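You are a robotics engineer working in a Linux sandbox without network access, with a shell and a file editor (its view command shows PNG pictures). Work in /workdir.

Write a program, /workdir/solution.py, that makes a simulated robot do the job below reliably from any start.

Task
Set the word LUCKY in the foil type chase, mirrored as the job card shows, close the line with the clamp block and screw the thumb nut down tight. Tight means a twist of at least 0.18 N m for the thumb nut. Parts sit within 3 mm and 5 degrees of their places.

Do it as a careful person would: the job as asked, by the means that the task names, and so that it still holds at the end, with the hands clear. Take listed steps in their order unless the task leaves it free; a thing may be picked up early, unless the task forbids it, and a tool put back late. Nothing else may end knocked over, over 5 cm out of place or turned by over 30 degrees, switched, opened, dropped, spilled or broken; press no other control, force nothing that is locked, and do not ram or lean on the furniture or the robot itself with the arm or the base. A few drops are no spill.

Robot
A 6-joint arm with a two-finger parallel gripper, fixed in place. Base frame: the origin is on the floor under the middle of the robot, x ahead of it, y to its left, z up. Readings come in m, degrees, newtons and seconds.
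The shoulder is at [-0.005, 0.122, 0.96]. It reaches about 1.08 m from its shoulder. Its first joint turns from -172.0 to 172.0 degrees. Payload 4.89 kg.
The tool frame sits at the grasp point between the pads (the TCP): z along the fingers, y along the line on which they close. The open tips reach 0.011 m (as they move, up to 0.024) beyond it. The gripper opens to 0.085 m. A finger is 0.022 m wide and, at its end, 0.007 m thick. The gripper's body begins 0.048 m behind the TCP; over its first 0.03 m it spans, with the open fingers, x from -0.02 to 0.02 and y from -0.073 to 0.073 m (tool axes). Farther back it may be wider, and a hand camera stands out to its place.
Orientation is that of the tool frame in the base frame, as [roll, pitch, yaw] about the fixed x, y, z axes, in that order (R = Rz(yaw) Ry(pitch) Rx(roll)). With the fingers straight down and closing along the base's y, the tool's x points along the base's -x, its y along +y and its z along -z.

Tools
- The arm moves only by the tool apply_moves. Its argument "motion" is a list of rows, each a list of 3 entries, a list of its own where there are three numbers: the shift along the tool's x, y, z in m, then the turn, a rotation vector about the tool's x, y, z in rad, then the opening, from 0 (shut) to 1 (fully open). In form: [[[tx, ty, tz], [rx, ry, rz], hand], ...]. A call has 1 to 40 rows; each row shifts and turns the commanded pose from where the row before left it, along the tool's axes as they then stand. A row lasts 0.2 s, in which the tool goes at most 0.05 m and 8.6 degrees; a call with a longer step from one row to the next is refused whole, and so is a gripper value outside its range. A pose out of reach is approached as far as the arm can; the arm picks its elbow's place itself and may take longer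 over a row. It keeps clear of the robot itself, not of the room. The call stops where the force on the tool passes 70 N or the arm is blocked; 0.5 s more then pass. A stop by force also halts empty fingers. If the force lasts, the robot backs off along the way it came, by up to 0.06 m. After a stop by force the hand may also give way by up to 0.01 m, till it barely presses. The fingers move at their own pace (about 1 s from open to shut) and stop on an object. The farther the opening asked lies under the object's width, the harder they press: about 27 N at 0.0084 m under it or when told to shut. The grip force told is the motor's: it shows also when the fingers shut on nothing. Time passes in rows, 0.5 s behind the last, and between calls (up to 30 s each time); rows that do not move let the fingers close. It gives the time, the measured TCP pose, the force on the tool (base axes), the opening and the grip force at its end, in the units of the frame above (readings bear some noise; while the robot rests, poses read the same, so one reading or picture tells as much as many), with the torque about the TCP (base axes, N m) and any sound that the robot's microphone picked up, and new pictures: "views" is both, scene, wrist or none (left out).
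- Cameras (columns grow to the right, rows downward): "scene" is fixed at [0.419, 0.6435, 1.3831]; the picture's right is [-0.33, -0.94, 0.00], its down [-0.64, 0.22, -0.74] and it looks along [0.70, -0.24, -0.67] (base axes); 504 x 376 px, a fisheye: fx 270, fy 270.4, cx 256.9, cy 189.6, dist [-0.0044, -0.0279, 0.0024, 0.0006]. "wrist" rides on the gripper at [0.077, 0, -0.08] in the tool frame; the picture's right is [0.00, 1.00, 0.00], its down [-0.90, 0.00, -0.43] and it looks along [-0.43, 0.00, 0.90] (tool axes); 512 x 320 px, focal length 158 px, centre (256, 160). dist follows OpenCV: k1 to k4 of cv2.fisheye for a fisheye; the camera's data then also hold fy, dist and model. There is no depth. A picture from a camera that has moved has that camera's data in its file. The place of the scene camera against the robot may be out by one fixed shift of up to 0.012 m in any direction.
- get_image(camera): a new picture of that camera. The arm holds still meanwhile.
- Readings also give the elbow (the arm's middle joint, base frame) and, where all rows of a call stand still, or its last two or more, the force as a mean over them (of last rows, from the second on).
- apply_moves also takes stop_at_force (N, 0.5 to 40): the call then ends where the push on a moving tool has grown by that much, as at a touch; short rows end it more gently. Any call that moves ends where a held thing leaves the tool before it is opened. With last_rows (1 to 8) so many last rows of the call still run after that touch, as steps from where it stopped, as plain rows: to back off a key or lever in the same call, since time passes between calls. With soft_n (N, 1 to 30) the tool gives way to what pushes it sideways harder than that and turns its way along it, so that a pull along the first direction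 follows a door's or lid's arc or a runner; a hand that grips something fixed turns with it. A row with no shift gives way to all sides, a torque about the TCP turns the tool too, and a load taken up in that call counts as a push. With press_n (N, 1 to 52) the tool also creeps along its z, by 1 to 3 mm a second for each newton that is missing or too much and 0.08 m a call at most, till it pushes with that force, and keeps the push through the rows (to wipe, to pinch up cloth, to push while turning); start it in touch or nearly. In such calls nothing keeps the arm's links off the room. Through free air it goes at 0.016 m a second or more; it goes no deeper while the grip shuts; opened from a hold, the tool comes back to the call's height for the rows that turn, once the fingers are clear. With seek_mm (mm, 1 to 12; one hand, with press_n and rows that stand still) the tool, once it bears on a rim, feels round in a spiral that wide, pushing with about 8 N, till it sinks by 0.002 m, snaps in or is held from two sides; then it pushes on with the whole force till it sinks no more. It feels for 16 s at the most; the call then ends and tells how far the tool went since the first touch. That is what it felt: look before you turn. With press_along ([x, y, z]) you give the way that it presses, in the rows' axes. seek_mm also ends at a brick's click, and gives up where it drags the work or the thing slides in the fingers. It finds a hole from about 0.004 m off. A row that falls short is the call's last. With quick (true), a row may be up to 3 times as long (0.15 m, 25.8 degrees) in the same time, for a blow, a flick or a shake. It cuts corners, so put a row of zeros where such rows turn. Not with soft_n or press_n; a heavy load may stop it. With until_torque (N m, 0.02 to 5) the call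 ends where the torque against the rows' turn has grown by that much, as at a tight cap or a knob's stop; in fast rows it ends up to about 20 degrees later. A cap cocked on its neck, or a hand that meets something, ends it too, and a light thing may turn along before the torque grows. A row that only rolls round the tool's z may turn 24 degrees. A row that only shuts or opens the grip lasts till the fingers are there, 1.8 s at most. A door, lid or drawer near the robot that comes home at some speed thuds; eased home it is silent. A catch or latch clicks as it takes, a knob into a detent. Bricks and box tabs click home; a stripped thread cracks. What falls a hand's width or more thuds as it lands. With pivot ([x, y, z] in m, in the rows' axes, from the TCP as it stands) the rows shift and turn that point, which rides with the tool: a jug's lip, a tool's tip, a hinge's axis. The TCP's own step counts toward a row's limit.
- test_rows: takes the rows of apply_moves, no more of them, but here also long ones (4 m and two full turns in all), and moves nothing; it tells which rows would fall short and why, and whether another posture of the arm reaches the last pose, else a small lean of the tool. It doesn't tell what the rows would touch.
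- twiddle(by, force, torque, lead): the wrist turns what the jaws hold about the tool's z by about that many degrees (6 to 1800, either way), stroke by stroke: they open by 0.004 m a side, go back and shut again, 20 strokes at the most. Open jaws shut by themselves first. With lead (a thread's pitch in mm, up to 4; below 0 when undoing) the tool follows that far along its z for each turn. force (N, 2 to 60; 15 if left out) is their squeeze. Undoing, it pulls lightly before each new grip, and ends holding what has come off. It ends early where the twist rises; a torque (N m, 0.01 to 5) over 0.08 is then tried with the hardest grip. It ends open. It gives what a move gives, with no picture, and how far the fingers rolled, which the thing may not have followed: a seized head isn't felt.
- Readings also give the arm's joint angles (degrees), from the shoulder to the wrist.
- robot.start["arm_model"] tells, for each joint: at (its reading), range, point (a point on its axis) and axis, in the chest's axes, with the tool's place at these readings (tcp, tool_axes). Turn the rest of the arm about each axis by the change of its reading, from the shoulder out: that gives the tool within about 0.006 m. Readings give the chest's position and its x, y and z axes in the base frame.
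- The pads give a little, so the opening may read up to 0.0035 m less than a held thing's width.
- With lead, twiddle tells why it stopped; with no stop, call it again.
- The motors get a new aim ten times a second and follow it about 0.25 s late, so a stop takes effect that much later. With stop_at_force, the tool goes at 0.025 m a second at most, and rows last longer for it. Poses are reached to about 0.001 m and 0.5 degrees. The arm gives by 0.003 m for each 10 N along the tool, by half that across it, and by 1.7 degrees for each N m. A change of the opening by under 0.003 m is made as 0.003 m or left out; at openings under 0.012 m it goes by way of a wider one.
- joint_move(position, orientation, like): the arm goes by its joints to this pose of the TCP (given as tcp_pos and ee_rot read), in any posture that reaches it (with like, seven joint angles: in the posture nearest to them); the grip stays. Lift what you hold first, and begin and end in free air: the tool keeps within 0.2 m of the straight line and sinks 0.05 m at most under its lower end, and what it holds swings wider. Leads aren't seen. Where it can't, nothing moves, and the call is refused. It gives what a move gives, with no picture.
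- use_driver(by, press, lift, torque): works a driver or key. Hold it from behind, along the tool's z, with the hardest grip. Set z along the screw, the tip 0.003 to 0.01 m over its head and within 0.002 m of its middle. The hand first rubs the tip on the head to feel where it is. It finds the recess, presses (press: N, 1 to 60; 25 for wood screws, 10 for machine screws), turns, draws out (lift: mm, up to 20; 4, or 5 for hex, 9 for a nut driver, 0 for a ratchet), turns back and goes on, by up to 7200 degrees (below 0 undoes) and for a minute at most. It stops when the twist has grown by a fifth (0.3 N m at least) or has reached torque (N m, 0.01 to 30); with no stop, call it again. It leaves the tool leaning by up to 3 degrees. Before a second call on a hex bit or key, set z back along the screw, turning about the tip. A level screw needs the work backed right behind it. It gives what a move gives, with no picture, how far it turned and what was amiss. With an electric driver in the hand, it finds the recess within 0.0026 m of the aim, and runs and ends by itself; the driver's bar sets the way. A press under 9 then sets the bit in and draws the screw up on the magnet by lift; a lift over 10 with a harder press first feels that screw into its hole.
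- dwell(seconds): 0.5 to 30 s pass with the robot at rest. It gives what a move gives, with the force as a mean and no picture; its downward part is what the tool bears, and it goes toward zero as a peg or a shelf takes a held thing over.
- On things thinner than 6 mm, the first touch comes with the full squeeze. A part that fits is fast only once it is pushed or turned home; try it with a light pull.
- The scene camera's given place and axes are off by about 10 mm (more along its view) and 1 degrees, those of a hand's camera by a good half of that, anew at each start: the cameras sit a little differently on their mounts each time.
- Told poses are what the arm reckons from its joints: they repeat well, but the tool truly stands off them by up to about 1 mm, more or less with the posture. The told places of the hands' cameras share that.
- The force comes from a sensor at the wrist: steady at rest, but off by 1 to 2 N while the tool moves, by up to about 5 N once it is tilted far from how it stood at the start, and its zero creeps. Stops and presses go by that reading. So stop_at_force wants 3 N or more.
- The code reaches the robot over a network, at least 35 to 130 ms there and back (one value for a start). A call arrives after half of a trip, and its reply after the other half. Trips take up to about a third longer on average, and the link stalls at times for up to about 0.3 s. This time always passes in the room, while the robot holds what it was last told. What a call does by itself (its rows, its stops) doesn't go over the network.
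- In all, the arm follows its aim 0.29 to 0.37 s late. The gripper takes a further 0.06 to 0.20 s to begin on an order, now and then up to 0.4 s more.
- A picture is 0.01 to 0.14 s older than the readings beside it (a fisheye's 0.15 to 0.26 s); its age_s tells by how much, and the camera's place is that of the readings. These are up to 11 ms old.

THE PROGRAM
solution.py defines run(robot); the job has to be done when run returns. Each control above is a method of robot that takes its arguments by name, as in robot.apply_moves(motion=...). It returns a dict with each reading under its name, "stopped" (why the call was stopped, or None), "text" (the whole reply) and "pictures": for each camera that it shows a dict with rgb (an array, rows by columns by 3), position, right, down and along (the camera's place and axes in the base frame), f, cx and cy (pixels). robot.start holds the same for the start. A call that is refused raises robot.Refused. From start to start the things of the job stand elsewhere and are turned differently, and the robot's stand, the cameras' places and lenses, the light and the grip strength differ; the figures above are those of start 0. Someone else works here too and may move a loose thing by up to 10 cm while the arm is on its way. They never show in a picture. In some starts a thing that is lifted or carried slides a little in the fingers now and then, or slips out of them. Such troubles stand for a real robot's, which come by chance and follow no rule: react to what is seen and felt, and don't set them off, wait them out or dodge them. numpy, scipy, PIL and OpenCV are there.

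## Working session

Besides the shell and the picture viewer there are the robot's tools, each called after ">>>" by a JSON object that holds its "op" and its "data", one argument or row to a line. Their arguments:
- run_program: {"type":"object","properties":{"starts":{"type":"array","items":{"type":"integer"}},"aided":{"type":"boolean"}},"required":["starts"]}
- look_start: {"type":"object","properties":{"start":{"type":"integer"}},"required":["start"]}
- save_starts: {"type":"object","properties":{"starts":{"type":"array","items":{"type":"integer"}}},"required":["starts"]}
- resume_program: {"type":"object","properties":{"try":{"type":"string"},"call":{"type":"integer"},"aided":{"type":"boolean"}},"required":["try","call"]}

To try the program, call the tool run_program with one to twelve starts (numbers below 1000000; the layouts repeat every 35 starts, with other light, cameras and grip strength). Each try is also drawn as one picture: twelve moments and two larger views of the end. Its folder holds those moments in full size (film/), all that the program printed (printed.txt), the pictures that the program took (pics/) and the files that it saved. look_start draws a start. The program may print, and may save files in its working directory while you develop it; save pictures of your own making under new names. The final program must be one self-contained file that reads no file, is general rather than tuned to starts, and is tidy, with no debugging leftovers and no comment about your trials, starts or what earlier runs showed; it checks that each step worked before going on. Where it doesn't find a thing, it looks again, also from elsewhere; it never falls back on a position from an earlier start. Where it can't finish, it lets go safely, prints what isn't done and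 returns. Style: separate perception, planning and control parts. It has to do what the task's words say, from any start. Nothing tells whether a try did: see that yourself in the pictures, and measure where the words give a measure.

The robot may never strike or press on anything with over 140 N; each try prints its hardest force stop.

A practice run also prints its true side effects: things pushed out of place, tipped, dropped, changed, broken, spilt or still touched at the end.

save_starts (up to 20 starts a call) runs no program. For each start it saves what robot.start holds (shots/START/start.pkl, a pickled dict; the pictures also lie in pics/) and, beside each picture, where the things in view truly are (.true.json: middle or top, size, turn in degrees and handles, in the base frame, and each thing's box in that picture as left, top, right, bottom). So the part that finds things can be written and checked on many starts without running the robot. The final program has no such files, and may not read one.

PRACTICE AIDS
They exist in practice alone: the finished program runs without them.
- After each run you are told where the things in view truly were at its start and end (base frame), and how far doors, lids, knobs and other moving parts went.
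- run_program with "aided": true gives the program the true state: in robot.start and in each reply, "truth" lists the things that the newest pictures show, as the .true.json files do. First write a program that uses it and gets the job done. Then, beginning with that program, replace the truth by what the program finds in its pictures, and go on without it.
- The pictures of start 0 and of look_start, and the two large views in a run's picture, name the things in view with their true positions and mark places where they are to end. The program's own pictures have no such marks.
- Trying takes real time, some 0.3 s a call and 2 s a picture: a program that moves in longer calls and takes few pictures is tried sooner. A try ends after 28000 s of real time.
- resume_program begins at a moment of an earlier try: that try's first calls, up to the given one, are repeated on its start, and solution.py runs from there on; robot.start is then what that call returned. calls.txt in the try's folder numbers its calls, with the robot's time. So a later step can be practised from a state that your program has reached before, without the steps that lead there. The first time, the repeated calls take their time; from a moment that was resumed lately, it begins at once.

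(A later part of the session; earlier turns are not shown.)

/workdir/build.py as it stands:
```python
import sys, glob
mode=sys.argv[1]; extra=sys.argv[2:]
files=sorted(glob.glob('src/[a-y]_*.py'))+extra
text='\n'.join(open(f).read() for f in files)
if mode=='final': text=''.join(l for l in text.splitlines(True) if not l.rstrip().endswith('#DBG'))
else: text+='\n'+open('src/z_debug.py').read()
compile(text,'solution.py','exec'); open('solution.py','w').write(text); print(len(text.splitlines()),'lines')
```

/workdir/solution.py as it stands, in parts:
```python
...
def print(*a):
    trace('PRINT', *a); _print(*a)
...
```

>>> {"op": "run_program", "data": {
  "starts": [2001,2002,2003,2004,2005,2006,2007,2008,2009,2010]
}}

```text
start 2001: the program ran to its end; ended at 468 s after 172 calls; force stops 0; side effects: none; picture: runs/035_start2001/film.png
truly, at the start (base frame, m): letter y type middle [0.806, 0.262, 0.872], turned -146.0 degrees; letter k type middle [0.935, 0.271, 0.872], turned -146.0 degrees; letter c type middle [0.899, 0.324, 0.872], turned -146.0 degrees; letter u type middle [0.77, 0.315, 0.872], turned -146.0 degrees; letter l type middle [0.842, 0.209, 0.872], turned -146.0 degrees; clamp block middle [0.581, -0.099, 0.859], turned 107.0 degrees; thumb nut middle [0.485, 0.005, 0.858], turned 167.0 degrees; type chase middle [0.658, 0.127, 0.87], turned -135.0 degrees; job card middle [0.739, 0.026, 0.875], turned -131.0 degrees; gift box middle [0.757, -0.191, 0.878], turned -135.0 degrees
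truly, at the end (base frame, m): letter y type middle [0.708, 0.178, 0.878], turned -135.0 degrees; letter k type middle [0.693, 0.162, 0.878], turned -135.0 degrees; letter c type middle [0.679, 0.148, 0.878], turned -135.0 degrees; letter u type middle [0.665, 0.134, 0.878], turned -135.0 degrees; letter l type middle [0.652, 0.121, 0.878], turned -135.0 degrees; clamp block middle [0.625, 0.095, 0.875], turned -135.0 degrees; thumb nut middle [0.616, 0.086, 0.893], turned -163.0 degrees; type chase middle [0.658, 0.127, 0.87], turned -135.0 degrees; letter t type middle [0.888, 0.24, 0.872], turned -146.0 degrees; type board middle [0.852, 0.293, 0.855], turned -146.0 degrees; job card middle [0.739, 0.026, 0.875], turned -131.0 degrees; letter v type middle [0.863, 0.377, 0.872], turned -146.0 degrees; star bow middle [0.877, 0.014, 0.862], turned 45.0 degrees; jewel case lid middle [1.025, 0.078, 0.889], turned to -0.0 degrees (shut 0.0, open 98.0); jewel case middle [1.025, 0.078, 0.864], turned -135.0 degrees; star bow middle [0.94, -0.049, 0.862], turned 45.0 degrees
truly, parts that move: ribbon winder reel table turns from 0 (shut) to 360 (open) degrees: 0 at the start, 0 to 0 on the way, 0 at the end; jewel case lid turns from 0 (shut) to 98 (open) degrees: -0 at the start, -0 to -0 on the way, -0 at the end; ring case lid turns from 0 (shut) to 98 (open) degrees: -0 at the start, -0 to -0 on the way, -0 at the end
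Done: the word is set, the line closed and the nut tight.

start 2002: the program ran to its end; ended at 676 s after 247 calls; force stops 0; side effects: none; picture: runs/035_start2002/film.png
truly, at the start (base frame, m): letter y type middle [0.782, 0.202, 0.872], turned -146.0 degrees; letter k type middle [0.911, 0.21, 0.872], turned -146.0 degrees; letter c type middle [0.875, 0.264, 0.872], turned -146.0 degrees; letter u type middle [0.746, 0.255, 0.872], turned -146.0 degrees; letter l type middle [0.817, 0.148, 0.872], turned -146.0 degrees; clamp block middle [0.393, -0.092, 0.859], turned 48.0 degrees; thumb nut middle [0.469, 0.05, 0.858], turned 175.0 degrees; job card middle [0.679, -0.01, 0.875], turned -134.0 degrees; gift box middle [0.721, -0.226, 0.878], turned -135.0 degrees; type chase middle [0.622, 0.092, 0.87], turned -135.0 degrees; gift box lid middle [0.622, -0.325, 0.86], turned -135.0 degrees; star bow middle [0.841, -0.021, 0.862], turned 45.0 degrees; star bow middle [0.905, -0.085, 0.862], turned 45.0 degrees
truly, at the end (base frame, m): letter y type middle [0.673, 0.142, 0.878], turned -135.0 degrees; letter k type middle [0.657, 0.127, 0.878], turned -135.0 degrees; letter c type middle [0.643, 0.113, 0.878], turned -135.0 degrees; letter u type middle [0.629, 0.1, 0.878], turned -135.0 degrees; letter l type middle [0.616, 0.087, 0.878], turned -135.0 degrees; clamp block middle [0.589, 0.06, 0.875], turned -136.0 degrees; thumb nut middle [0.58, 0.051, 0.893], turned -45.0 degrees; type chase middle [0.622, 0.092, 0.87], turned -135.0 degrees; letter t type middle [0.864, 0.179, 0.872], turned -146.0 degrees; type board middle [0.828, 0.233, 0.855], turned -146.0 degrees; job card middle [0.679, -0.01, 0.875], turned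 -134.0 degrees; letter v type middle [0.84, 0.317, 0.872], turned -146.0 degrees; star bow middle [0.841, -0.021, 0.862], turned 45.0 degrees; jewel case lid middle [0.99, 0.042, 0.889], turned to -0.0 degrees (shut 0.0, open 98.0); jewel case middle [0.99, 0.042, 0.864], turned -135.0 degrees; star bow middle [0.905, -0.085, 0.862], turned 45.0 degrees
truly, parts that move: jewel case lid turns from 0 (shut) to 98 (open) degrees: -0 at the start, -0 to -0 on the way, -0 at the end; ring case lid turns from 0 (shut) to 98 (open) degrees: -0 at the start, -0 to -0 on the way, -0 at the end; ribbon winder reel table turns from 0 (shut) to 360 (open) degrees: 0 at the start, 0 to 0 on the way, 0 at the end
Done: the word is set, the line closed and the nut tight.

start 2003: the program ran to its end; ended at 412 s after 156 calls; force stops 0; side effects: none; picture: runs/035_start2003/film.png
truly, at the start (base frame, m): letter y type middle [0.657, -0.462, 0.872], turned 178.0 degrees; letter k type middle [0.767, -0.53, 0.872], turned 178.0 degrees; letter c type middle [0.769, -0.466, 0.872], turned 178.0 degrees; letter u type middle [0.659, -0.398, 0.872], turned 178.0 degrees; letter l type middle [0.655, -0.526, 0.872], turned 178.0 degrees; clamp block middle [0.247, -0.626, 0.859], turned -95.0 degrees; thumb nut middle [0.279, -0.452, 0.858], turned 15.0 degrees; type chase middle [0.455, -0.475, 0.87], turned 180.0 degrees; job card middle [0.47, -0.595, 0.875], turned -177.0 degrees; gift box middle [0.3, -0.77, 0.878], turned 180.0 degrees; gift box lid middle [0.16, -0.77, 0.86], turned 180.0 degrees; star bow middle [0.53, -0.71, 0.862], turned 0.0 degrees
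truly, at the end (base frame, m): letter y type middle [0.526, -0.475, 0.878], turned 180.0 degrees; letter k type middle [0.505, -0.475, 0.878], turned 180.0 degrees; letter c type middle [0.485, -0.475, 0.878], turned 180.0 degrees; letter u type middle [0.465, -0.475, 0.878], turned 180.0 degrees; letter l type middle [0.447, -0.475, 0.878], turned 180.0 degrees; clamp block middle [0.409, -0.475, 0.875], turned -180.0 degrees; thumb nut middle [0.397, -0.475, 0.893], turned 79.0 degrees; type chase middle [0.455, -0.475, 0.87], turned 180.0 degrees; job card middle [0.47, -0.595, 0.875], turned -177.0 degrees; star bow middle [0.53, -0.71, 0.862], turned 0.0 degrees; gift box middle [0.3, -0.77, 0.878], turned 180.0 degrees; letter t type middle [0.711, -0.528, 0.872], turned 178.0 degrees; type board middle [0.713, -0.464, 0.855], turned 178.0 degrees; star bow middle [0.53, -0.8, 0.862], turned 0.0 degrees; gift box lid middle [0.16, -0.77, 0.86], turned 180.0 degrees; letter v type middle [0.771, -0.402, 0.872], turned 178.0 degrees
truly, parts that move: jewel case lid turns from 0 (shut) to 98 (open) degrees: -0 at the start, -0 to -0 on the way, -0 at the end; ring case lid turns from 0 (shut) to 98 (open) degrees: -0 at the start, -0 to -0 on the way, -0 at the end; ribbon winder reel table turns from 0 (shut) to 360 (open) degrees: 0 at the start, 0 to 0 on the way, 0 at the end
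Done: the word is set, the line closed and the nut tight.

start 2004: the program ran to its end; ended at 441 s after 166 calls; force stops 0; side effects: none; picture: runs/035_start2004/film.png
truly, at the start (base frame, m): letter y type middle [0.873, 0.111, 0.872], turned -128.0 degrees; letter k type middle [0.993, 0.159, 0.872], turned -128.0 degrees; letter c type middle [0.942, 0.199, 0.872], turned -128.0 degrees; letter u type middle [0.823, 0.151, 0.872], turned -128.0 degrees; letter l type middle [0.923, 0.072, 0.872], turned -128.0 degrees; clamp block middle [0.595, -0.109, 0.859], turned -147.0 degrees; thumb nut middle [0.67, 0.032, 0.858], turned -40.0 degrees
truly, at the end (base frame, m): letter y type middle [0.779, 0.036, 0.878], turned -135.0 degrees; letter k type middle [0.763, 0.021, 0.878], turned -135.0 degrees; letter c type middle [0.749, 0.006, 0.878], turned -135.0 degrees; letter u type middle [0.735, -0.007, 0.878], turned -135.0 degrees; letter l type middle [0.722, -0.02, 0.878], turned -135.0 degrees; clamp block middle [0.696, -0.047, 0.875], turned -135.0 degrees; thumb nut middle [0.687, -0.055, 0.893], turned -10.0 degrees; type chase middle [0.728, -0.014, 0.87], turned -135.0 degrees; job card middle [0.811, -0.092, 0.875], turned -135.0 degrees; letter t type middle [0.958, 0.115, 0.872], turned -128.0 degrees; type board middle [0.908, 0.155, 0.855], turned -128.0 degrees; letter v type middle [0.892, 0.239, 0.872], turned -128.0 degrees; star bow middle [0.947, -0.127, 0.862], turned 45.0 degrees; jewel case lid middle [1.096, -0.064, 0.889], turned to -0.0 degrees (shut 0.0, open 98.0); jewel case middle [1.096, -0.064, 0.864], turned -135.0 degrees; star bow middle [1.011, -0.191, 0.862], turned 45.0 degrees
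truly, parts that move: jewel case lid turns from 0 (shut) to 98 (open) degrees: -0 at the start, -0 to -0 on the way, -0 at the end
Done: the word is set, the line closed and the nut tight.

start 2005: the program ran to its end; ended at 430 s after 150 calls; force stops 0; side effects: none; picture: runs/035_start2005/film.png
truly, at the start (base frame, m): letter y type middle [0.796, 0.23, 0.872], turned -136.0 degrees; letter k type middle [0.921, 0.262, 0.872], turned -136.0 degrees; letter c type middle [0.876, 0.308, 0.872], turned -136.0 degrees; letter u type middle [0.751, 0.275, 0.872], turned -136.0 degrees; letter l type middle [0.841, 0.184, 0.872], turned -136.0 degrees; clamp block middle [0.636, 0.235, 0.859], turned 180.0 degrees; thumb nut middle [0.546, 0.04, 0.858], turned -102.0 degrees; gift box lid middle [0.658, -0.29, 0.86], turned -135.0 degrees; ribbon winder reel table middle [0.47, -0.477, 0.87], turned to 0.0 degrees (shut 0.0, open 360.0); ribbon reel middle [0.247, -0.389, 0.864], turned 82.0 degrees; gift box middle [0.757, -0.191, 0.878], turned -135.0 degrees
truly, at the end (base frame, m): letter y type middle [0.708, 0.177, 0.878], turned -135.0 degrees; letter k type middle [0.693, 0.162, 0.878], turned -135.0 degrees; letter c type middle [0.679, 0.148, 0.878], turned -135.0 degrees; letter u type middle [0.665, 0.134, 0.878], turned -135.0 degrees; letter l type middle [0.651, 0.121, 0.878], turned -135.0 degrees; clamp block middle [0.625, 0.095, 0.875], turned -135.0 degrees; thumb nut middle [0.616, 0.086, 0.893], turned 89.0 degrees; letter t type middle [0.881, 0.223, 0.872], turned -136.0 degrees; type board middle [0.836, 0.269, 0.855], turned -136.0 degrees; type chase middle [0.657, 0.127, 0.87], turned -135.0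 degrees; letter v type middle [0.832, 0.354, 0.872], turned -136.0 degrees; job card middle [0.723, 0.012, 0.875], turned -132.0 degrees; star bow middle [0.877, 0.014, 0.862], turned 45.0 degrees; jewel case lid middle [1.025, 0.078, 0.889], turned to -0.0 degrees (shut 0.0, open 98.0); jewel case middle [1.025, 0.078, 0.864], turned -135.0 degrees; star bow middle [0.94, -0.05, 0.862], turned 45.0 degrees
truly, parts that move: ribbon winder reel table turns from 0 (shut) to 360 (open) degrees: 0 at the start, 0 to 0 on the way, 0 at the end; jewel case lid turns from 0 (shut) to 98 (open) degrees: -0 at the start, -0 to -0 on the way, -0 at the end; ring case lid turns from 0 (shut) to 98 (open) degrees: -0 at the start, -0 to -0 on the way, -0 at the end
Done: the word is set, the line closed and the nut tight.

start 2006: the program ran to its end; ended at 420 s after 153 calls; force stops 0; side effects: none; picture: runs/035_start2006/film.png
truly, at the start (base frame, m): letter y type middle [0.858, 0.147, 0.872], turned -135.0 degrees; letter k type middle [0.982, 0.182, 0.872], turned -135.0 degrees; letter c type middle [0.937, 0.227, 0.872], turned -135.0 degrees; letter u type middle [0.813, 0.192, 0.872], turned -135.0 degrees; letter l type middle [0.904, 0.102, 0.872], turned -135.0 degrees; clamp block middle [0.572, -0.004, 0.859], turned -113.0 degrees; thumb nut middle [0.619, -0.185, 0.858], turned -89.0 degrees; gift box lid middle [0.728, -0.361, 0.86], turned -135.0 degrees; gift box middle [0.827, -0.262, 0.878], turned -135.0 degrees; job card middle [0.803, -0.046, 0.875], turned -135.0 degrees; ribbon winder reel table middle [0.541, -0.548, 0.87], turned to 0.0 degrees (shut 0.0, open 360.0); type chase middle [0.728, 0.056,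 0.87], turned -135.0 degrees; ribbon reel middle [0.318, -0.46, 0.864], turned 82.0 degrees
truly, at the end (base frame, m): letter y type middle [0.779, 0.107, 0.878], turned -135.0 degrees; letter k type middle [0.764, 0.091, 0.878], turned -135.0 degrees; letter c type middle [0.75, 0.077, 0.878], turned -135.0 degrees; letter u type middle [0.736, 0.063, 0.878], turned -135.0 degrees; letter l type middle [0.723, 0.05, 0.878], turned -135.0 degrees; clamp block middle [0.697, 0.024, 0.875], turned -135.0 degrees; thumb nut middle [0.688, 0.015, 0.893], turned -58.0 degrees; letter t type middle [0.943, 0.142, 0.872], turned -135.0 degrees; type board middle [0.898, 0.187, 0.855], turned -135.0 degrees; type chase middle [0.729, 0.056, 0.87], turned -135.0 degrees; letter v type middle [0.891, 0.272, 0.872], turned -135.0 degrees; job card middle [0.803, -0.046, 0.875], turned -135.0 degrees; star bow middle [0.948, -0.057, 0.862], turned 45.0 degrees; jewel case lid middle [1.096, 0.007, 0.889], turned to -0.0 degrees (shut 0.0, open 98.0); jewel case middle [1.096, 0.007, 0.864], turned -135.0 degrees; star bow middle [1.011, -0.12, 0.862], turned 45.0 degrees
truly, parts that move: ribbon winder reel table turns from 0 (shut) to 360 (open) degrees: 0 at the start, 0 to 0 on the way, 0 at the end; jewel case lid turns from 0 (shut) to 98 (open) degrees: -0 at the start, -0 to -0 on the way, -0 at the end
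Done: the word is set, the line closed and the nut tight.

start 2007: the program ran to its end; ended at 480 s after 175 calls; force stops 0; side effects: none; picture: runs/035_start2007/film.png
truly, at the start (base frame, m): letter y type middle [0.786, 0.154, 0.872], turned -145.0 degrees; letter k type middle [0.914, 0.167, 0.872], turned -145.0 degrees; letter c type middle [0.877, 0.219, 0.872], turned -145.0 degrees; letter u type middle [0.749, 0.207, 0.872], turned -145.0 degrees; letter l type middle [0.823, 0.102, 0.872], turned -145.0 degrees; clamp block middle [0.558, 0.069, 0.859], turned 29.0 degrees; thumb nut middle [0.525, -0.161, 0.858], turned 180.0 degrees; letter v type middle [0.84, 0.271, 0.872], turned -145.0 degrees; type chase middle [0.622, 0.021, 0.87], turned -135.0 degrees
truly, at the end (base frame, m): letter y type middle [0.673, 0.071, 0.878], turned -135.0 degrees; letter k type middle [0.657, 0.056, 0.878], turned -135.0 degrees; letter c type middle [0.643, 0.042, 0.878], turned -135.0 degrees; letter u type middle [0.629, 0.029, 0.878], turned -135.0 degrees; letter l type middle [0.616, 0.015, 0.878], turned -135.0 degrees; clamp block middle [0.59, -0.011, 0.875], turned -136.0 degrees; thumb nut middle [0.581, -0.02, 0.893], turned -103.0 degrees; type chase middle [0.622, 0.021, 0.87], turned -135.0 degrees; letter t type middle [0.869, 0.135, 0.872], turned -145.0 degrees; type board middle [0.832, 0.187, 0.855], turned -145.0 degrees; job card middle [0.698, -0.075, 0.875], turned -132.0 degrees; star bow middle [0.841, -0.092, 0.862], turned 45.0 degrees; letter v type middle [0.84, 0.271, 0.872], turned -145.0 degrees; jewel case lid middle [0.99, -0.028, 0.889], turned to -0.0 degrees (shut 0.0, open 98.0);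 jewel case middle [0.99, -0.028, 0.864], turned -135.0 degrees; star bow middle [0.905, -0.156, 0.862], turned 45.0 degrees
truly, parts that move: jewel case lid turns from 0 (shut) to 98 (open) degrees: -0 at the start, -0 to -0 on the way, -0 at the end; ring case lid turns from 0 (shut) to 98 (open) degrees: -0 at the start, -0 to -0 on the way, -0 at the end; ribbon winder reel table turns from 0 (shut) to 360 (open) degrees: 0 at the start, 0 to 0 on the way, 0 at the end
Done: the word is set, the line closed and the nut tight.

start 2008: the program ran to its end; ended at 417 s after 154 calls; force stops 0; side effects: none; picture: runs/035_start2008/film.png
truly, at the start (base frame, m): letter y type middle [0.81, 0.105, 0.872], turned -133.0 degrees; letter k type middle [0.934, 0.142, 0.872], turned -133.0 degrees; letter c type middle [0.887, 0.186, 0.872], turned -133.0 degrees; letter u type middle [0.764, 0.149, 0.872], turned -133.0 degrees; letter l type middle [0.857, 0.061, 0.872], turned -133.0 degrees; clamp block middle [0.489, -0.1, 0.859], turned 158.0 degrees; thumb nut middle [0.583, -0.124, 0.858], turned -31.0 degrees
truly, at the end (base frame, m): letter y type middle [0.708, 0.036, 0.878], turned -135.0 degrees; letter k type middle [0.693, 0.021, 0.878], turned -135.0 degrees; letter c type middle [0.678, 0.007, 0.878], turned -135.0 degrees; letter u type middle [0.665, -0.007, 0.878], turned -135.0 degrees; letter l type middle [0.651, -0.02, 0.878], turned -135.0 degrees; clamp block middle [0.625, -0.046, 0.875], turned -135.0 degrees; thumb nut middle [0.616, -0.055, 0.893], turned 153.0 degrees; type chase middle [0.657, -0.014, 0.87], turned -135.0 degrees; letter t type middle [0.895, 0.101, 0.872], turned -133.0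 degrees; type board middle [0.849, 0.145, 0.855], turned -133.0 degrees; job card middle [0.743, -0.114, 0.875], turned -137.0 degrees; letter v type middle [0.841, 0.23, 0.872], turned -133.0 degrees; star bow middle [0.877, -0.127, 0.862], turned 45.0 degrees; jewel case lid middle [1.025, -0.064, 0.889], turned to -0.0 degrees (shut 0.0, open 98.0); jewel case middle [1.025, -0.064, 0.864], turned -135.0 degrees; star bow middle [0.94, -0.191, 0.862], turned 45.0 degrees
truly, parts that move: jewel case lid turns from 0 (shut) to 98 (open) degrees: -0 at the start, -0 to -0 on the way, -0 at the end; ring case lid turns from 0 (shut) to 98 (open) degrees: -0 at the start, -0 to -0 on the way, -0 at the end
Done: the word is set, the line closed and the nut tight.

start 2009: the program ran to its end; ended at 540 s after 212 calls; force stops 0; side effects: none; picture: runs/035_start2009/film.png
truly, at the start (base frame, m): letter y type middle [0.8, 0.194, 0.872], turned -132.0 degrees; letter k type middle [0.923, 0.234, 0.872], turned -132.0 degrees; letter c type middle [0.875, 0.277, 0.872], turned -132.0 degrees; letter u type middle [0.753, 0.237, 0.872], turned -132.0 degrees; letter l type middle [0.848, 0.151, 0.872], turned -132.0 degrees; clamp block middle [0.536, -0.1, 0.859], turned 68.0 degrees; thumb nut middle [0.513, 0.009, 0.858], turned 73.0 degrees; type chase middle [0.658, 0.056, 0.87], turned -135.0 degrees; job card middle [0.747, -0.03, 0.875], turned -140.0 degrees; type board middle [0.838, 0.235, 0.855], turned -132.0 degrees; letter v type middle [0.828, 0.32, 0.872], turned -132.0 degrees; letter t type middle [0.885, 0.193, 0.872], turned -132.0 degrees; star bow middle [0.877, -0.057, 0.862], turned 45.0 degrees
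truly, at the end (base frame, m): letter y type middle [0.708, 0.106, 0.878], turned -135.0 degrees; letter k type middle [0.693, 0.091, 0.878], turned -135.0 degrees; letter c type middle [0.679, 0.077, 0.878], turned -135.0 degrees; letter u type middle [0.664, 0.064, 0.878], turned -135.0 degrees; letter l type middle [0.651, 0.051, 0.878], turned -135.0 degrees; clamp block middle [0.625, 0.024, 0.875], turned -135.0 degrees; thumb nut middle [0.616, 0.015, 0.893], turned -177.0 degrees; type chase middle [0.657, 0.057, 0.87], turned -135.0 degrees; letter t type middle [0.885, 0.193, 0.872], turned -132.0 degrees; type board middle [0.838, 0.235, 0.855], turned -132.0 degrees; job card middle [0.747, -0.03, 0.875], turned -140.0 degrees; star bow middle [0.877, -0.057, 0.862], turned 45.0 degrees; letter v type middle [0.828, 0.32, 0.872], turned -132.0 degrees; jewel case lid middle [1.025, 0.007, 0.889], turned to -0.0 degrees (shut 0.0, open 98.0); jewel case middle [1.025, 0.007, 0.864], turned -135.0 degrees; star bow middle [0.94, -0.12, 0.862], turned 45.0 degrees
truly, parts that move: jewel case lid turns from 0 (shut) to 98 (open) degrees: -0 at the start, -0 to -0 on the way, -0 at the end; ring case lid turns from 0 (shut) to 98 (open) degrees: -0 at the start, -0 to -0 on the way, -0 at the end
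Done: the word is set, the line closed and the nut tight.

start 2010: the program ran to its end; ended at 413 s after 156 calls; force stops 0; side effects: none; picture: runs/035_start2010/film.png
truly, at the start (base frame, m): letter y type middle [0.647, -0.377, 0.872], turned 159.0 degrees; letter k type middle [0.73, -0.477, 0.872], turned 159.0 degrees; letter c type middle [0.752, -0.417, 0.872], turned 159.0 degrees; letter u type middle [0.67, -0.317, 0.872], turned 159.0 degrees; letter l type middle [0.625, -0.437, 0.872], turned 159.0 degrees; clamp block middle [0.261, -0.306, 0.859], turned 87.0 degrees; thumb nut middle [0.477, -0.299, 0.858], turned -105.0 degrees; letter v type middle [0.775, -0.357, 0.872], turned 159.0 degrees; type board middle [0.7, -0.397, 0.855], turned 159.0 degrees; type chase middle [0.455, -0.375, 0.87], turned 180.0 degrees; letter t type middle [0.677, -0.457, 0.872], turned 159.0 degrees
truly, at the end (base frame, m): letter y type middle [0.526, -0.375, 0.878], turned -180.0 degrees; letter k type middle [0.504, -0.375, 0.878], turned -180.0 degrees; letter c type middle [0.484, -0.375, 0.878], turned -180.0 degrees; letter u type middle [0.465, -0.375, 0.878], turned -180.0 degrees; letter l type middle [0.446, -0.375, 0.878], turned -179.0 degrees; clamp block middle [0.409, -0.375, 0.875], turned -180.0 degrees; thumb nut middle [0.397, -0.375, 0.893], turned 123.0 degrees; letter t type middle [0.677, -0.457, 0.872], turned 159.0 degrees; type chase middle [0.455, -0.375, 0.87], turned -180.0 degrees; type board middle [0.7, -0.397, 0.855], turned 159.0 degrees; job card middle [0.413, -0.497, 0.875], turned 177.0 degrees; star bow middle [0.53, -0.61, 0.862], turned 0.0 degrees; letter v type middle [0.775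, -0.357, 0.872], turned 159.0 degrees; jewel case lid middle [0.68, -0.67, 0.889], turned to -0.0 degrees (shut 0.0, open 98.0); jewel case middle [0.68, -0.67, 0.864], turned 180.0 degrees; star bow middle [0.53, -0.7, 0.862], turned 0.0 degrees
truly, parts that move: jewel case lid turns from 0 (shut) to 98 (open) degrees: -0 at the start, -0 to -0 on the way, -0 at the end
Done: the word is set, the line closed and the nut tight.
```

```bash
cd /workdir && python sm.py 035 | cut -c1-260; grep -l "hardest press\|leant" runs/035*/log.txt; grep -h "twidd" runs/035_start2002/log.txt | sed -E 's/ +/ /g' | cut -c1-330 | tail -3
```

```text
035_start2001 plans 8 lowers 9 pics 52 run ['1890.0', 'True'] cpu 40. move:block seen:Y-1.38 | Done: the word is set, the line cl
035_start2002 plans 11 lowers 8 pics 76 run ['1892.0', 'True'] cpu 86. SLIP:nut move:block tip:nut tip:nut seen:Y-1.38 | Done: the word is set, the line cl
035_start2003 plans 7 lowers 9 pics 45 run ['1846.0', 'True'] cpu 34.  | Done: the word is set, the line cl
035_start2004 plans 8 lowers 7 pics 49 run ['1884.0', 'True'] cpu 42. seen:Y-1.38 | Done: the word is set, the line cl
035_start2005 plans 7 lowers 7 pics 45 run ['1881.0', 'True'] cpu 34. seen:Y-1.38 | Done: the word is set, the line cl
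035_start2006 plans 7 lowers 8 pics 46 run ['1878.0', 'True'] cpu 34. hand:K0.60 hand:C0.33 seen:Y-1.38 | Done: the word is set, the line cl
035_start2007 plans 9 lowers 7 pics 55 run ['1877.0', 'True'] cpu 54. SLIP:K lost:nut seen:Y-1.38 | Done: the word is set, the line cl
035_start2008 plans 7 lowers 7 pics 45 run ['1871.0', 'True'] cpu 33. seen:Y-1.38 | Done: the word is set, the line cl
035_start2009 plans 11 lowers 7 pics 66 run ['1876.0', 'True'] cpu 76. SLIP:C SLIP:C SLIP:U move:block seen:Y-1.38 | Done: the word is set, the line cl
035_start2010 plans 7 lowers 7 pics 48 run ['1878.0', 'True'] cpu 38. seen:Y-1.38 | Done: the word is set, the line cl
 #239 twidd 0 t 568.4 [580.3 52. 917.7] [179.5 0.1 44.5] F [-0.7 0.6 0. ] T [-0.06 -0.1 0.01] op 42.0 fingers rolled: 720.0 strokes: 5
 #240 twidd 0 t 621.0 [580.3 51.5 915.9] [-179.5 0.3 44.3] F [-0.4 1.3 0.3] T [-0.17 -0.04 0.01] op 42.0 fingers rolled: 720.0 strokes: 5
 #241 twidd 0 t 669.6 [580.7 51.5 914.6] [ 179.9 -0.6 -179.4] F [-0.7 1.1 0.5] T [-0.14 -0.12 0.03] op 41.6 fingers rolled: 452.0 strokes: 5 stopped: the twist at the wrist rose to the torque asked for
```

View /workdir/runs/035_start2002/film.png

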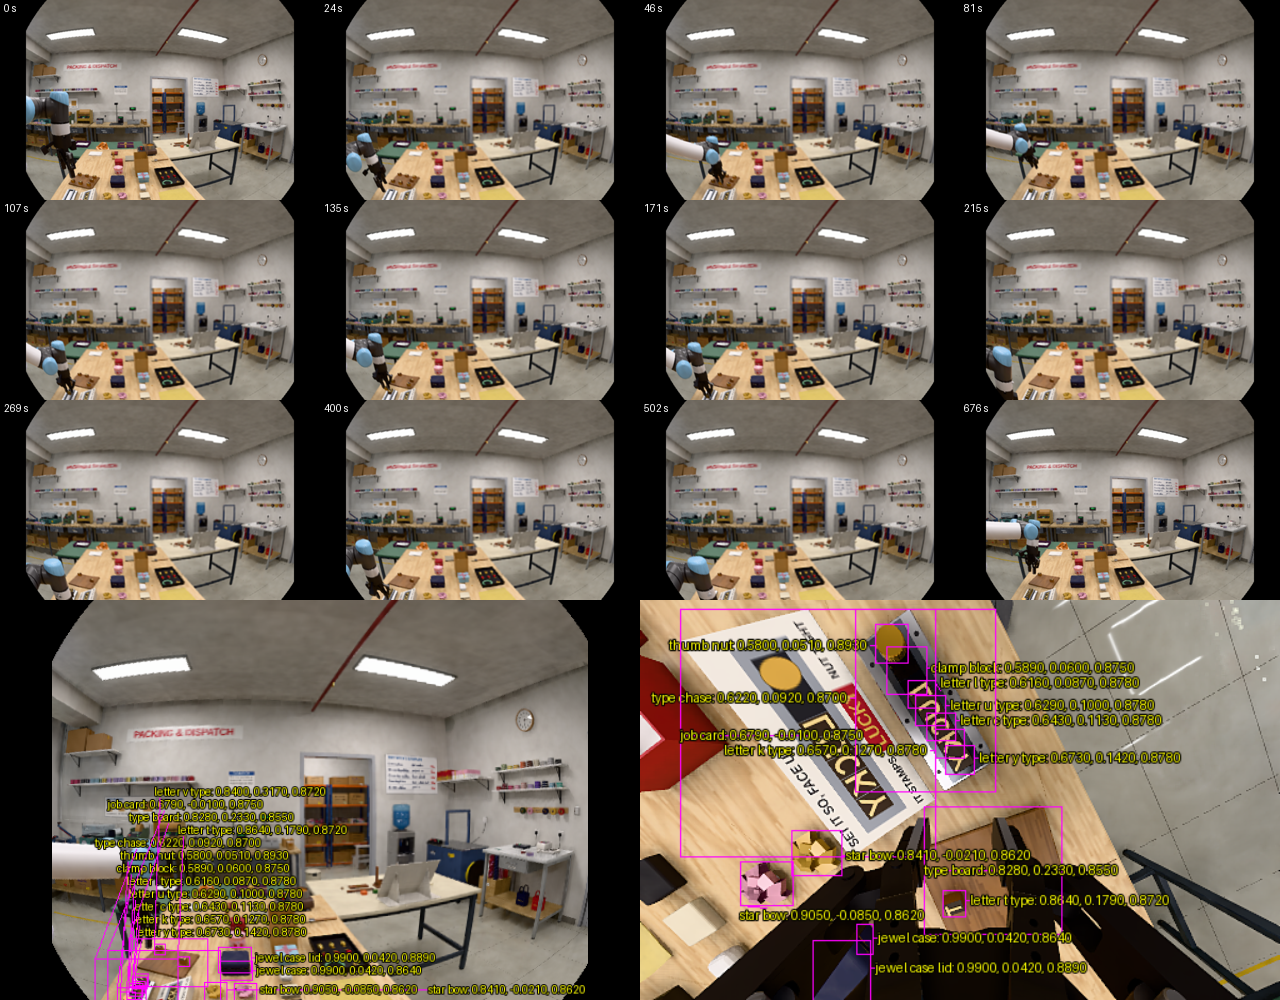

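```bash
cd /workdir && python build.py final && wc -l solution.py && grep -n "trace\b\|truth\|DBG\|open(\|pickle\|import " solution.py | head -30; awk 'length>100' solution.py | wc -l; python -c "import solution; print('ok')"; diff -r src src_v5 && echo same
```

```text
1795 lines
1795 solution.py
6:import copy
7:from dataclasses import dataclass
8:from functools import lru_cache
9:import itertools
11:import cv2
12:import numpy as np
13:from scipy.ndimage import map_coordinates
14:from scipy.optimize import least_squares
15:from scipy.spatial.transform import Rotation
0
ok
same
```

```bash
cd /workdir && sed -n 1,420p solution.py
```

```text
"""Set LUCKY in the foil type chase, close the line with the clamp block, tighten the nut.

Sections: geometry, the parts, perception, planning, control, the job.
Lengths are in metres and angles in degrees unless a name says otherwise.
"""
import copy
from dataclasses import dataclass
from functools import lru_cache
import itertools

import cv2
import numpy as np
from scipy.ndimage import map_coordinates
from scipy.optimize import least_squares
from scipy.spatial.transform import Rotation

# ======================================================================== geometry

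MM = 0.001
X, Y, Z = np.eye(3)


def turn(axis, degrees):
    return Rotation.from_rotvec(np.asarray(axis, float) * np.radians(degrees)).as_matrix()


def rotvec(matrix):
    return Rotation.from_matrix(matrix).as_rotvec()


def wrap(degrees, period=360.0):
    return (degrees + period / 2) % period - period / 2


def unit(vector):
    return vector / max(np.linalg.norm(vector), 1e-9)


def heading(vector):
    return float(np.degrees(np.arctan2(vector[1], vector[0])))


def angle_between(a, b):
    return float(np.degrees(np.arccos(np.clip(unit(a) @ unit(b), -1, 1))))


def apart(a, b):
    """Distance between two points as seen from above."""
    return float(np.hypot(a[0] - b[0], a[1] - b[1]))


class Pose:
    """A rigid frame: origin p and axes R."""

    def __init__(self, p=(0, 0, 0), R=np.eye(3)):
        self.p, self.R = np.array(p, float), np.array(R, float)

    def __matmul__(self, other):
        return Pose(self.p + self.R @ other.p, self.R @ other.R)

    def inverse(self):
        return Pose(-self.R.T @ self.p, self.R.T)

    def to_world(self, points):
        return np.asarray(points) @ self.R.T + self.p

    def to_local(self, points):
        return (np.asarray(points) - self.p) @ self.R

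    def shifted(self, shift):
        return Pose(self.p + shift, self.R)

    def nudged(self, step):
        """Moved by a shift and a rotation vector (rad), both in its own axes."""
        return self @ Pose(step[:3], Rotation.from_rotvec(step[3:6]).as_matrix())

    @property
    def yaw(self):
        return wrap(heading(self.R[:, 1]) - 90)

    @property
    def tilt(self):
        return angle_between(self.R[:, 2], Z)


def upright(position, yaw):
    return Pose(position, turn(Z, yaw))


def hand_axes(yaw, lean=0.0):
    """Fingers down and tool x along yaw; a positive lean points the fingers that way too."""
    return turn(Z, yaw) @ np.diag([1.0, -1.0, -1.0]) @ turn(Y, lean)


def box_corners(low, high):
    return np.array([(x, y, z) for x in (low[0], high[0]) for y in (low[1], high[1])
                     for z in (low[2], high[2])])


# ======================================================================== the parts

ASKEW = 45      # in place of a tipping angle: the shape is only a level box round the part


@dataclass(frozen=True)
class Part:
    """A loose part. Its frame is at its middle, z up; a type's letter stands along +y."""
    name: str
    size: tuple
    letter: str = ''
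    fallen_from: 'Part' = None      # set where this is the shape of a part that has fallen over
    tipped: int = 0                 # by so much about y

    @property
    def half(self):
        return np.array(self.size) / 2

    @property
    def whole(self):
        return self.fallen_from or self

    @property
    def is_round(self):
        return self.whole is NUT and not self.on_rim

    @property
    def on_rim(self):
        return self.whole is NUT and self.tipped == 90

    def corners(self, pose):
        return pose.to_world(box_corners(-self.half, self.half))


def arc(x, y, rx, ry, start, end):
    angles = np.radians(np.linspace(start, end, 17))
    return list(zip(x + rx * np.cos(angles), y + ry * np.sin(angles)))


# Body width and the middle lines of the mirrored letter's strokes, in mm.
FONT = {
    'L': (17, [[(5.2, 8.9), (5.2, -8.9), (-5.2, -8.9)]]),
    'U': (20, [[(-6.4, 9.0), *arc(0, -2.4, 6.4, 6.6, 180, 360), (6.4, 9.0)]]),
    'C': (19, [arc(-1.0, 0, 6.6, 8.7, -132, 132)]),
    'K': (21, [[(6.7, 9.2), (6.7, -9.2)], [(-6.7, 9.2), (6.7, -2.6)], [(1.5, 2.0), (-6.7, -9.2)]]),
    'Y': (22, [[(-7.4, 9.3), (0, -0.8), (7.4, 9.3)], [(0, -0.8), (0, -9.3)]]),
    'T': (18, [[(-6.0, 9.0), (6.0, 9.0)], [(0, 9.0), (0, -9.3)]]),
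    'V': (23, [[(-7.9, 9.2), (0, -9.0), (7.9, 9.2)]]),
}
TYPES = {letter: Part(f'letter {letter}', (width * MM, 25 * MM, 23 * MM), letter)
         for letter, (width, _) in FONT.items()}
RELIEF = 1.6 * MM                                       # of the letter over the type's shoulder
WORD = 'LUCKY'
LINE = [TYPES[letter] for letter in reversed(WORD)]     # mirrored: from the head wall on
BLOCK = Part('clamp block', (56 * MM, 25 * MM, 19 * MM))
NUT = Part('thumb nut', (28 * MM, 28 * MM, 16 * MM))
HOLE_X = 12 * MM                                        # of the hole in the block
KNURL_HEIGHT, HUB_RADIUS = 10.3 * MM, 6.5 * MM          # the nut's upper and lower part
THREAD_PITCH = 0.8 * MM
FULL_TWIST, LEAST_TWIST = 0.3, 0.24                     # N m; 0.18 counts as tight
LEAST_RUN = 1000                                        # a nut that binds sooner sits askew
NOMINAL_BENCH_Z = 0.85

# The chase's frame lies on the bench under the middle of its plate, x toward the stud.
FLOOR_Z, WALL_Z, STUD_Z = 16 * MM, 26 * MM, 41 * MM
HEAD_X, FOOT_X, STUD_X = -82.5 * MM, 76 * MM, 58.5 * MM
CHANNEL_Y, STUD_RADIUS, STUD_LENGTH = 13.3 * MM, 2.4 * MM, 24.5 * MM


def seat(part):
    """Where a part belongs, in the chase's frame."""
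    if part is NUT:
        return Pose((STUD_X, 0, FLOOR_Z + BLOCK.size[2] + NUT.half[2]))
    if part is BLOCK:
        return Pose((STUD_X - HOLE_X, 0, FLOOR_Z + BLOCK.half[2]))
    before = sum(other.size[0] for other in LINE[:LINE.index(part)])
    return Pose((HEAD_X + before + part.half[0], 0, FLOOR_Z + part.half[2]))


def forms_of(part):
    """The part upright, then the shapes that it shows lying on a side or upside down."""
    x, y, z = part.size
    if part is NUT:
        shapes = [((z, y, x), 90), (part.size, 180)]
    elif part is BLOCK:
        shapes = [((z, x, y), 90)]
    else:
        shapes = [((z - RELIEF, y, x), 90), ((z - RELIEF, x, y), 90), (part.size, 180)]
    return [part, *(Part(part.name, size, '', part, tipped) for size, tipped in shapes)]


# The gripper.
FULL_OPENING, FINGER_HALF_WIDTH = 0.085, 0.011


def tip_reach(opening):
    """How far the fingertips reach beyond the TCP."""
    return float(np.interp(opening, [0.025, 0.04, 0.06, 0.085], [0.0239, 0.0224, 0.0188, 0.0108]))



# ======================================================================== perception: camera

class Mount:
    """The error of the wrist camera's told pose, and the bench's height and hue as it sees them."""

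    def __init__(self):
        self.error = np.zeros(6)
        self.bench_z = NOMINAL_BENCH_Z
        self.wood_warmth, self.warmth_spread = 0.48, 0.22
        self.known = False


def measured_pose(reading):
    return Pose(reading['tcp_pos'],
                Rotation.from_euler('xyz', reading['ee_rot'], degrees=True).as_matrix())


class View:
    """One wrist picture, with the poses of camera and hand."""

    def __init__(self, reading, mount):
        picture = reading['pictures']['wrist']
        self.mount = mount
        self.rgb = np.asarray(picture['rgb'], np.float32)
        axes = np.column_stack([picture['right'], picture['down'], picture['along']])
        self.told = Pose(picture['position'], Rotation.from_matrix(axes).as_matrix())
        self.f = picture['f']
        self.centre = np.array([picture['cx'], picture['cy']]) - 0.5
        self.hand, self.opening = measured_pose(reading), reading['opening']
        smooth = np.log(cv2.GaussianBlur(self.rgb, (0, 0), 0.6) + 12)
        self.tones = np.dstack([smooth[..., 1], smooth[..., 0] - smooth[..., 2],
                                smooth[..., 0] - smooth[..., 1]])
        self.correct()
        self.mask_gripper()
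        self.tints = self.tones - self.bench_tones()
        self.wood = np.all(np.abs(self.tints) < (0.6, 0.2, 0.12), axis=2).astype(np.uint8)
        self.brassiness = self.tints @ (0, 1, -2) * (self.tints[..., 0] > -1.7)
        self.brass = (self.tints @ (0, 1, -2) > 0.25).astype(np.uint8)

    def correct(self):
        self.camera = self.told.nudged(self.mount.error)

    def project(self, points):
        local = self.camera.to_local(points)
        return self.f * local[..., :2] / np.maximum(local[..., 2:], MM) + self.centre

    def on_plane(self, pixels, z):
        flat = (np.asarray(pixels, float) - self.centre) / self.f
        rays = np.concatenate([flat, np.ones_like(flat[..., :1])], -1) @ self.camera.R.T
        return self.camera.p + rays * (z - self.camera.p[2]) / np.minimum(rays[..., 2:], -0.05)

    def mask_gripper(self):
        """Marks the pixels that the gripper leaves clear."""
        self.clear = np.zeros(self.rgb.shape[:2], np.uint8)
        self.clear[2:int(self.centre[1] + 0.78 * self.f), 2:-2] = 1
        tip, inner = tip_reach(self.opening), self.opening / 2
        pad = box_corners((-0.0115, inner, tip - 0.04), (0.0115, inner + 0.011, tip))
        links = np.vstack([
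            box_corners((-0.02, inner - 0.003, tip - 0.046), (0.02, inner + 0.028, tip - 0.04)),
            box_corners((-0.02, 0.004, -0.07), (0.02, 0.085, -0.055))])
        for side in (1, -1):
            for points in (pad, links):
                self.hide(self.hand.to_world(points * (1, side, 1)), 1 if self.mount.known else 14)

    def hide(self, points, margin):
        hull = cv2.convexHull(np.clip(self.project(points), -5000, 5000).round().astype(np.int32))
        cv2.fillConvexPoly(self.clear, hull, 0)
        cv2.polylines(self.clear, [hull], True, 0, 2 * margin)

    def without(self, placed):
        """The same view with the parts at the given poses masked out."""
        view = copy.copy(self)
        view.clear = self.clear.copy()
        for part, pose in placed.items():
            view.hide(part.corners(pose), 1)
        return view

    def is_clear(self, pixels):
        return sample(self.clear, pixels, order=0) > 0

    def is_steep(self, points, degrees):
        sight = self.camera.p - points
        return sight[..., 2] > np.cos(np.radians(degrees)) * np.linalg.norm(sight, axis=-1)

    def seen(self, image, points, order=1):
        """The image's values at those of the points that are in sight."""
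        pixels = self.project(points)
        return sample(image, pixels[self.is_clear(pixels)], order)

    def share(self, mask, points):
        """How much of the points in sight the mask covers."""
        values = self.seen(mask, points, order=0)
        return float(values.mean()) if len(values) else 0.0

    def rectify(self, image, plane, interpolation=cv2.INTER_LINEAR):
        """The image as it falls on a grid of world points."""
        pixels = np.clip(self.project(plane), -9, 9999).astype(np.float32)
        return cv2.remap(image, pixels, None, interpolation)

    def bench_tones(self):
        """The tones of the wooden bench in this picture: light, and about as warm as wood."""
        tones, warmth = self.tones[self.clear > 0][::5], self.mount.wood_warmth
        warm = tones[np.abs(tones[:, 1] - warmth) < self.mount.warmth_spread]
        warm = warm[warm[:, 2] < 0.4]
        if len(warm) < 200:
            return np.array([np.percentile(tones[:, 0], 80), warmth, 0.4 * warmth])
        return np.median(warm[warm[:, 0] >= np.percentile(warm[:, 0], 30)], axis=0)


def sample(image, pixels, order=1):
    where = np.moveaxis(pixels[..., ::-1], -1, 0)
    if image.ndim == 2:
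        return map_coordinates(image, where, order=order)
    return np.stack([map_coordinates(image[..., k], where, order=order)
                     for k in range(image.shape[2])], -1)


def plane_grid(centre, z, radius, step):
    """A level grid of world points; columns run along x and rows along y."""
    ticks = np.arange(-round(radius / step), round(radius / step) + 1) * step
    x, y = np.meshgrid(centre[0] + ticks, centre[1] + ticks)
    return np.dstack([x, y, np.full_like(x, z)])


def grain(view, plane):
    """The wood's fine pattern on the grid, and where it is seen well."""
    seen = view.rectify(cv2.erode(view.wood & view.clear, None), plane, cv2.INTER_NEAREST)
    seen = (seen * view.is_steep(plane, 54)).astype('f4')
    shade = view.rectify(np.log(view.rgb[..., 1:].mean(2) + 10), plane, cv2.INTER_CUBIC) * seen
    fine, broad = (cv2.GaussianBlur(shade, (0, 0), s) / (cv2.GaussianBlur(seen, (0, 0), s) + 1e-4)
                   for s in (1, 5))
    return (fine - broad) * seen, seen


def match_grain(first, second, plane, reach, half=12):
    """Pairs of grid points that show the same patch of wood, each with a 2 x 2 weight."""
    (pattern, seen), (other, other_seen) = first, second
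    step = plane[0, 1, 0] - plane[0, 0, 0]
    reach = int(reach / step)
    usable = cv2.erode(seen * other_seen, np.ones((2 * half + 1,) * 2))
    wide, pairs = half + reach, []
    ticks = range(wide, len(plane) - wide, half)
    for row, col in ((r, c) for r in ticks for c in ticks if usable[r, c]):
        patch = pattern[row - half:row + half + 1, col - half:col + half + 1]
        window = other[row - wide:row + wide + 1, col - wide:col + wide + 1]
        scores = cv2.matchTemplate(window, patch, cv2.TM_CCOEFF_NORMED)
        _, best, _, (i, j) = cv2.minMaxLoc(scores)
        if best < 0.7 or not (0 < i < 2 * reach and 0 < j < 2 * reach):
            continue
        s = scores[j - 1:j + 2, i - 1:i + 2].astype(float)
        slope = np.array([s[1, 2] - s[1, 0], s[2, 1] - s[0, 1]]) / 2
        mixed = (s[0, 2] + s[2, 0] - s[0, 0] - s[2, 2]) / 4
        bend = np.array([[3 * s[1, 1] - s[1].sum(), mixed], [mixed, 3 * s[1, 1] - s[:, 1].sum()]])
        sharpness, axes = np.linalg.eigh(bend)
        if sharpness[0] > 0.002:
            shift = np.array([i, j]) - reach + np.clip(np.linalg.solve(bend, slope), -1, 1)
            pairs.append((plane[row, col], plane[row, col] + np.append(shift * step, 0),
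                          (axes * np.sqrt(sharpness / 0.2)).T))
    return [np.array(column) for column in zip(*pairs)]


def calibrate(mount, views, centre):
    """Fits the mount so that the wood's grain agrees between the views; True if it does."""
    def adopt(state):
        mount.error, mount.bench_z = state[:6], NOMINAL_BENCH_Z + state[6]
        for view in views:
            view.correct()

    def misfit(state):
        adopt(state)
        z = mount.bench_z
        gaps = [np.einsum('nij,nj->ni', weights, (a.on_plane(in_a, z) - b.on_plane(in_b, z))[:, :2])
                for a, b, in_a, in_b, weights in matches]
        return np.concatenate([gap.ravel() / tolerance for gap in gaps] + [state / spread])

    spread = np.array([0.01] * 3 + [0.02] * 3 + [0.01])
    state = np.append(mount.error, mount.bench_z - NOMINAL_BENCH_Z)
    for reach, tolerance in ((0.022, 2 * MM), (0.007, 0.6 * MM), (0.004, 0.3 * MM)):
        plane = plane_grid(centre, mount.bench_z, 0.36, 1.3 * MM)
        grains = [grain(view, plane) for view in views]
        matches = []
        for i, a in enumerate(views):
            for j, b in enumerate(views[:i]):
                found = match_grain(grains[i], grains[j], plane, reach)
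                if found:
                    matches.append((a, b, a.project(found[0]), b.project(found[1]), found[2]))
        fit = least_squares(misfit, state, loss='cauchy', x_scale=spread)
        state = fit.x
        adopt(state)
    doubt = np.sqrt(np.diag(np.linalg.pinv(fit.jac.T @ fit.jac)))
    mount.known = bool(np.sum(np.abs(fit.fun) < 1) > 150 and np.median(np.abs(fit.fun)) < 1
                       and doubt[:3].max() < 0.7 * MM)
    for view in views:
        view.mask_gripper()
    return mount.known



# ======================================================================== perception: outlines
# An outline maps the eye's position in a thing's frame to the points on the thing's
# visible edges and the edges' directions there.

def line(a, b, spacing=3 * MM):
    a, b = np.array(a, float), np.array(b, float)
    count = max(2, round(np.linalg.norm(b - a) / spacing))
    points = a + (b - a) * ((np.arange(count) + 1) / (count + 1))[:, None]
    return np.hstack([points, np.tile(unit(b - a), (count, 1))])


def circle(centre, radius, count):
    angles = np.arange(count) * 2 * np.pi / count
    cos, sin, zero = np.cos(angles), np.sin(angles), np.zeros(count)
    return np.column_stack([np.column_stack([cos, sin, zero]) * radius + centre, -sin, cos, zero])


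def rectangle(x0, x1, y, z, spacing=3 * MM):
    corners = [(x0, -y, z), (x1, -y, z), (x1, y, z), (x0, y, z)]
    return np.vstack([line(corners[k - 1], corners[k], spacing * (1 if k % 2 else 0.6))
                      for k in range(4)])
```

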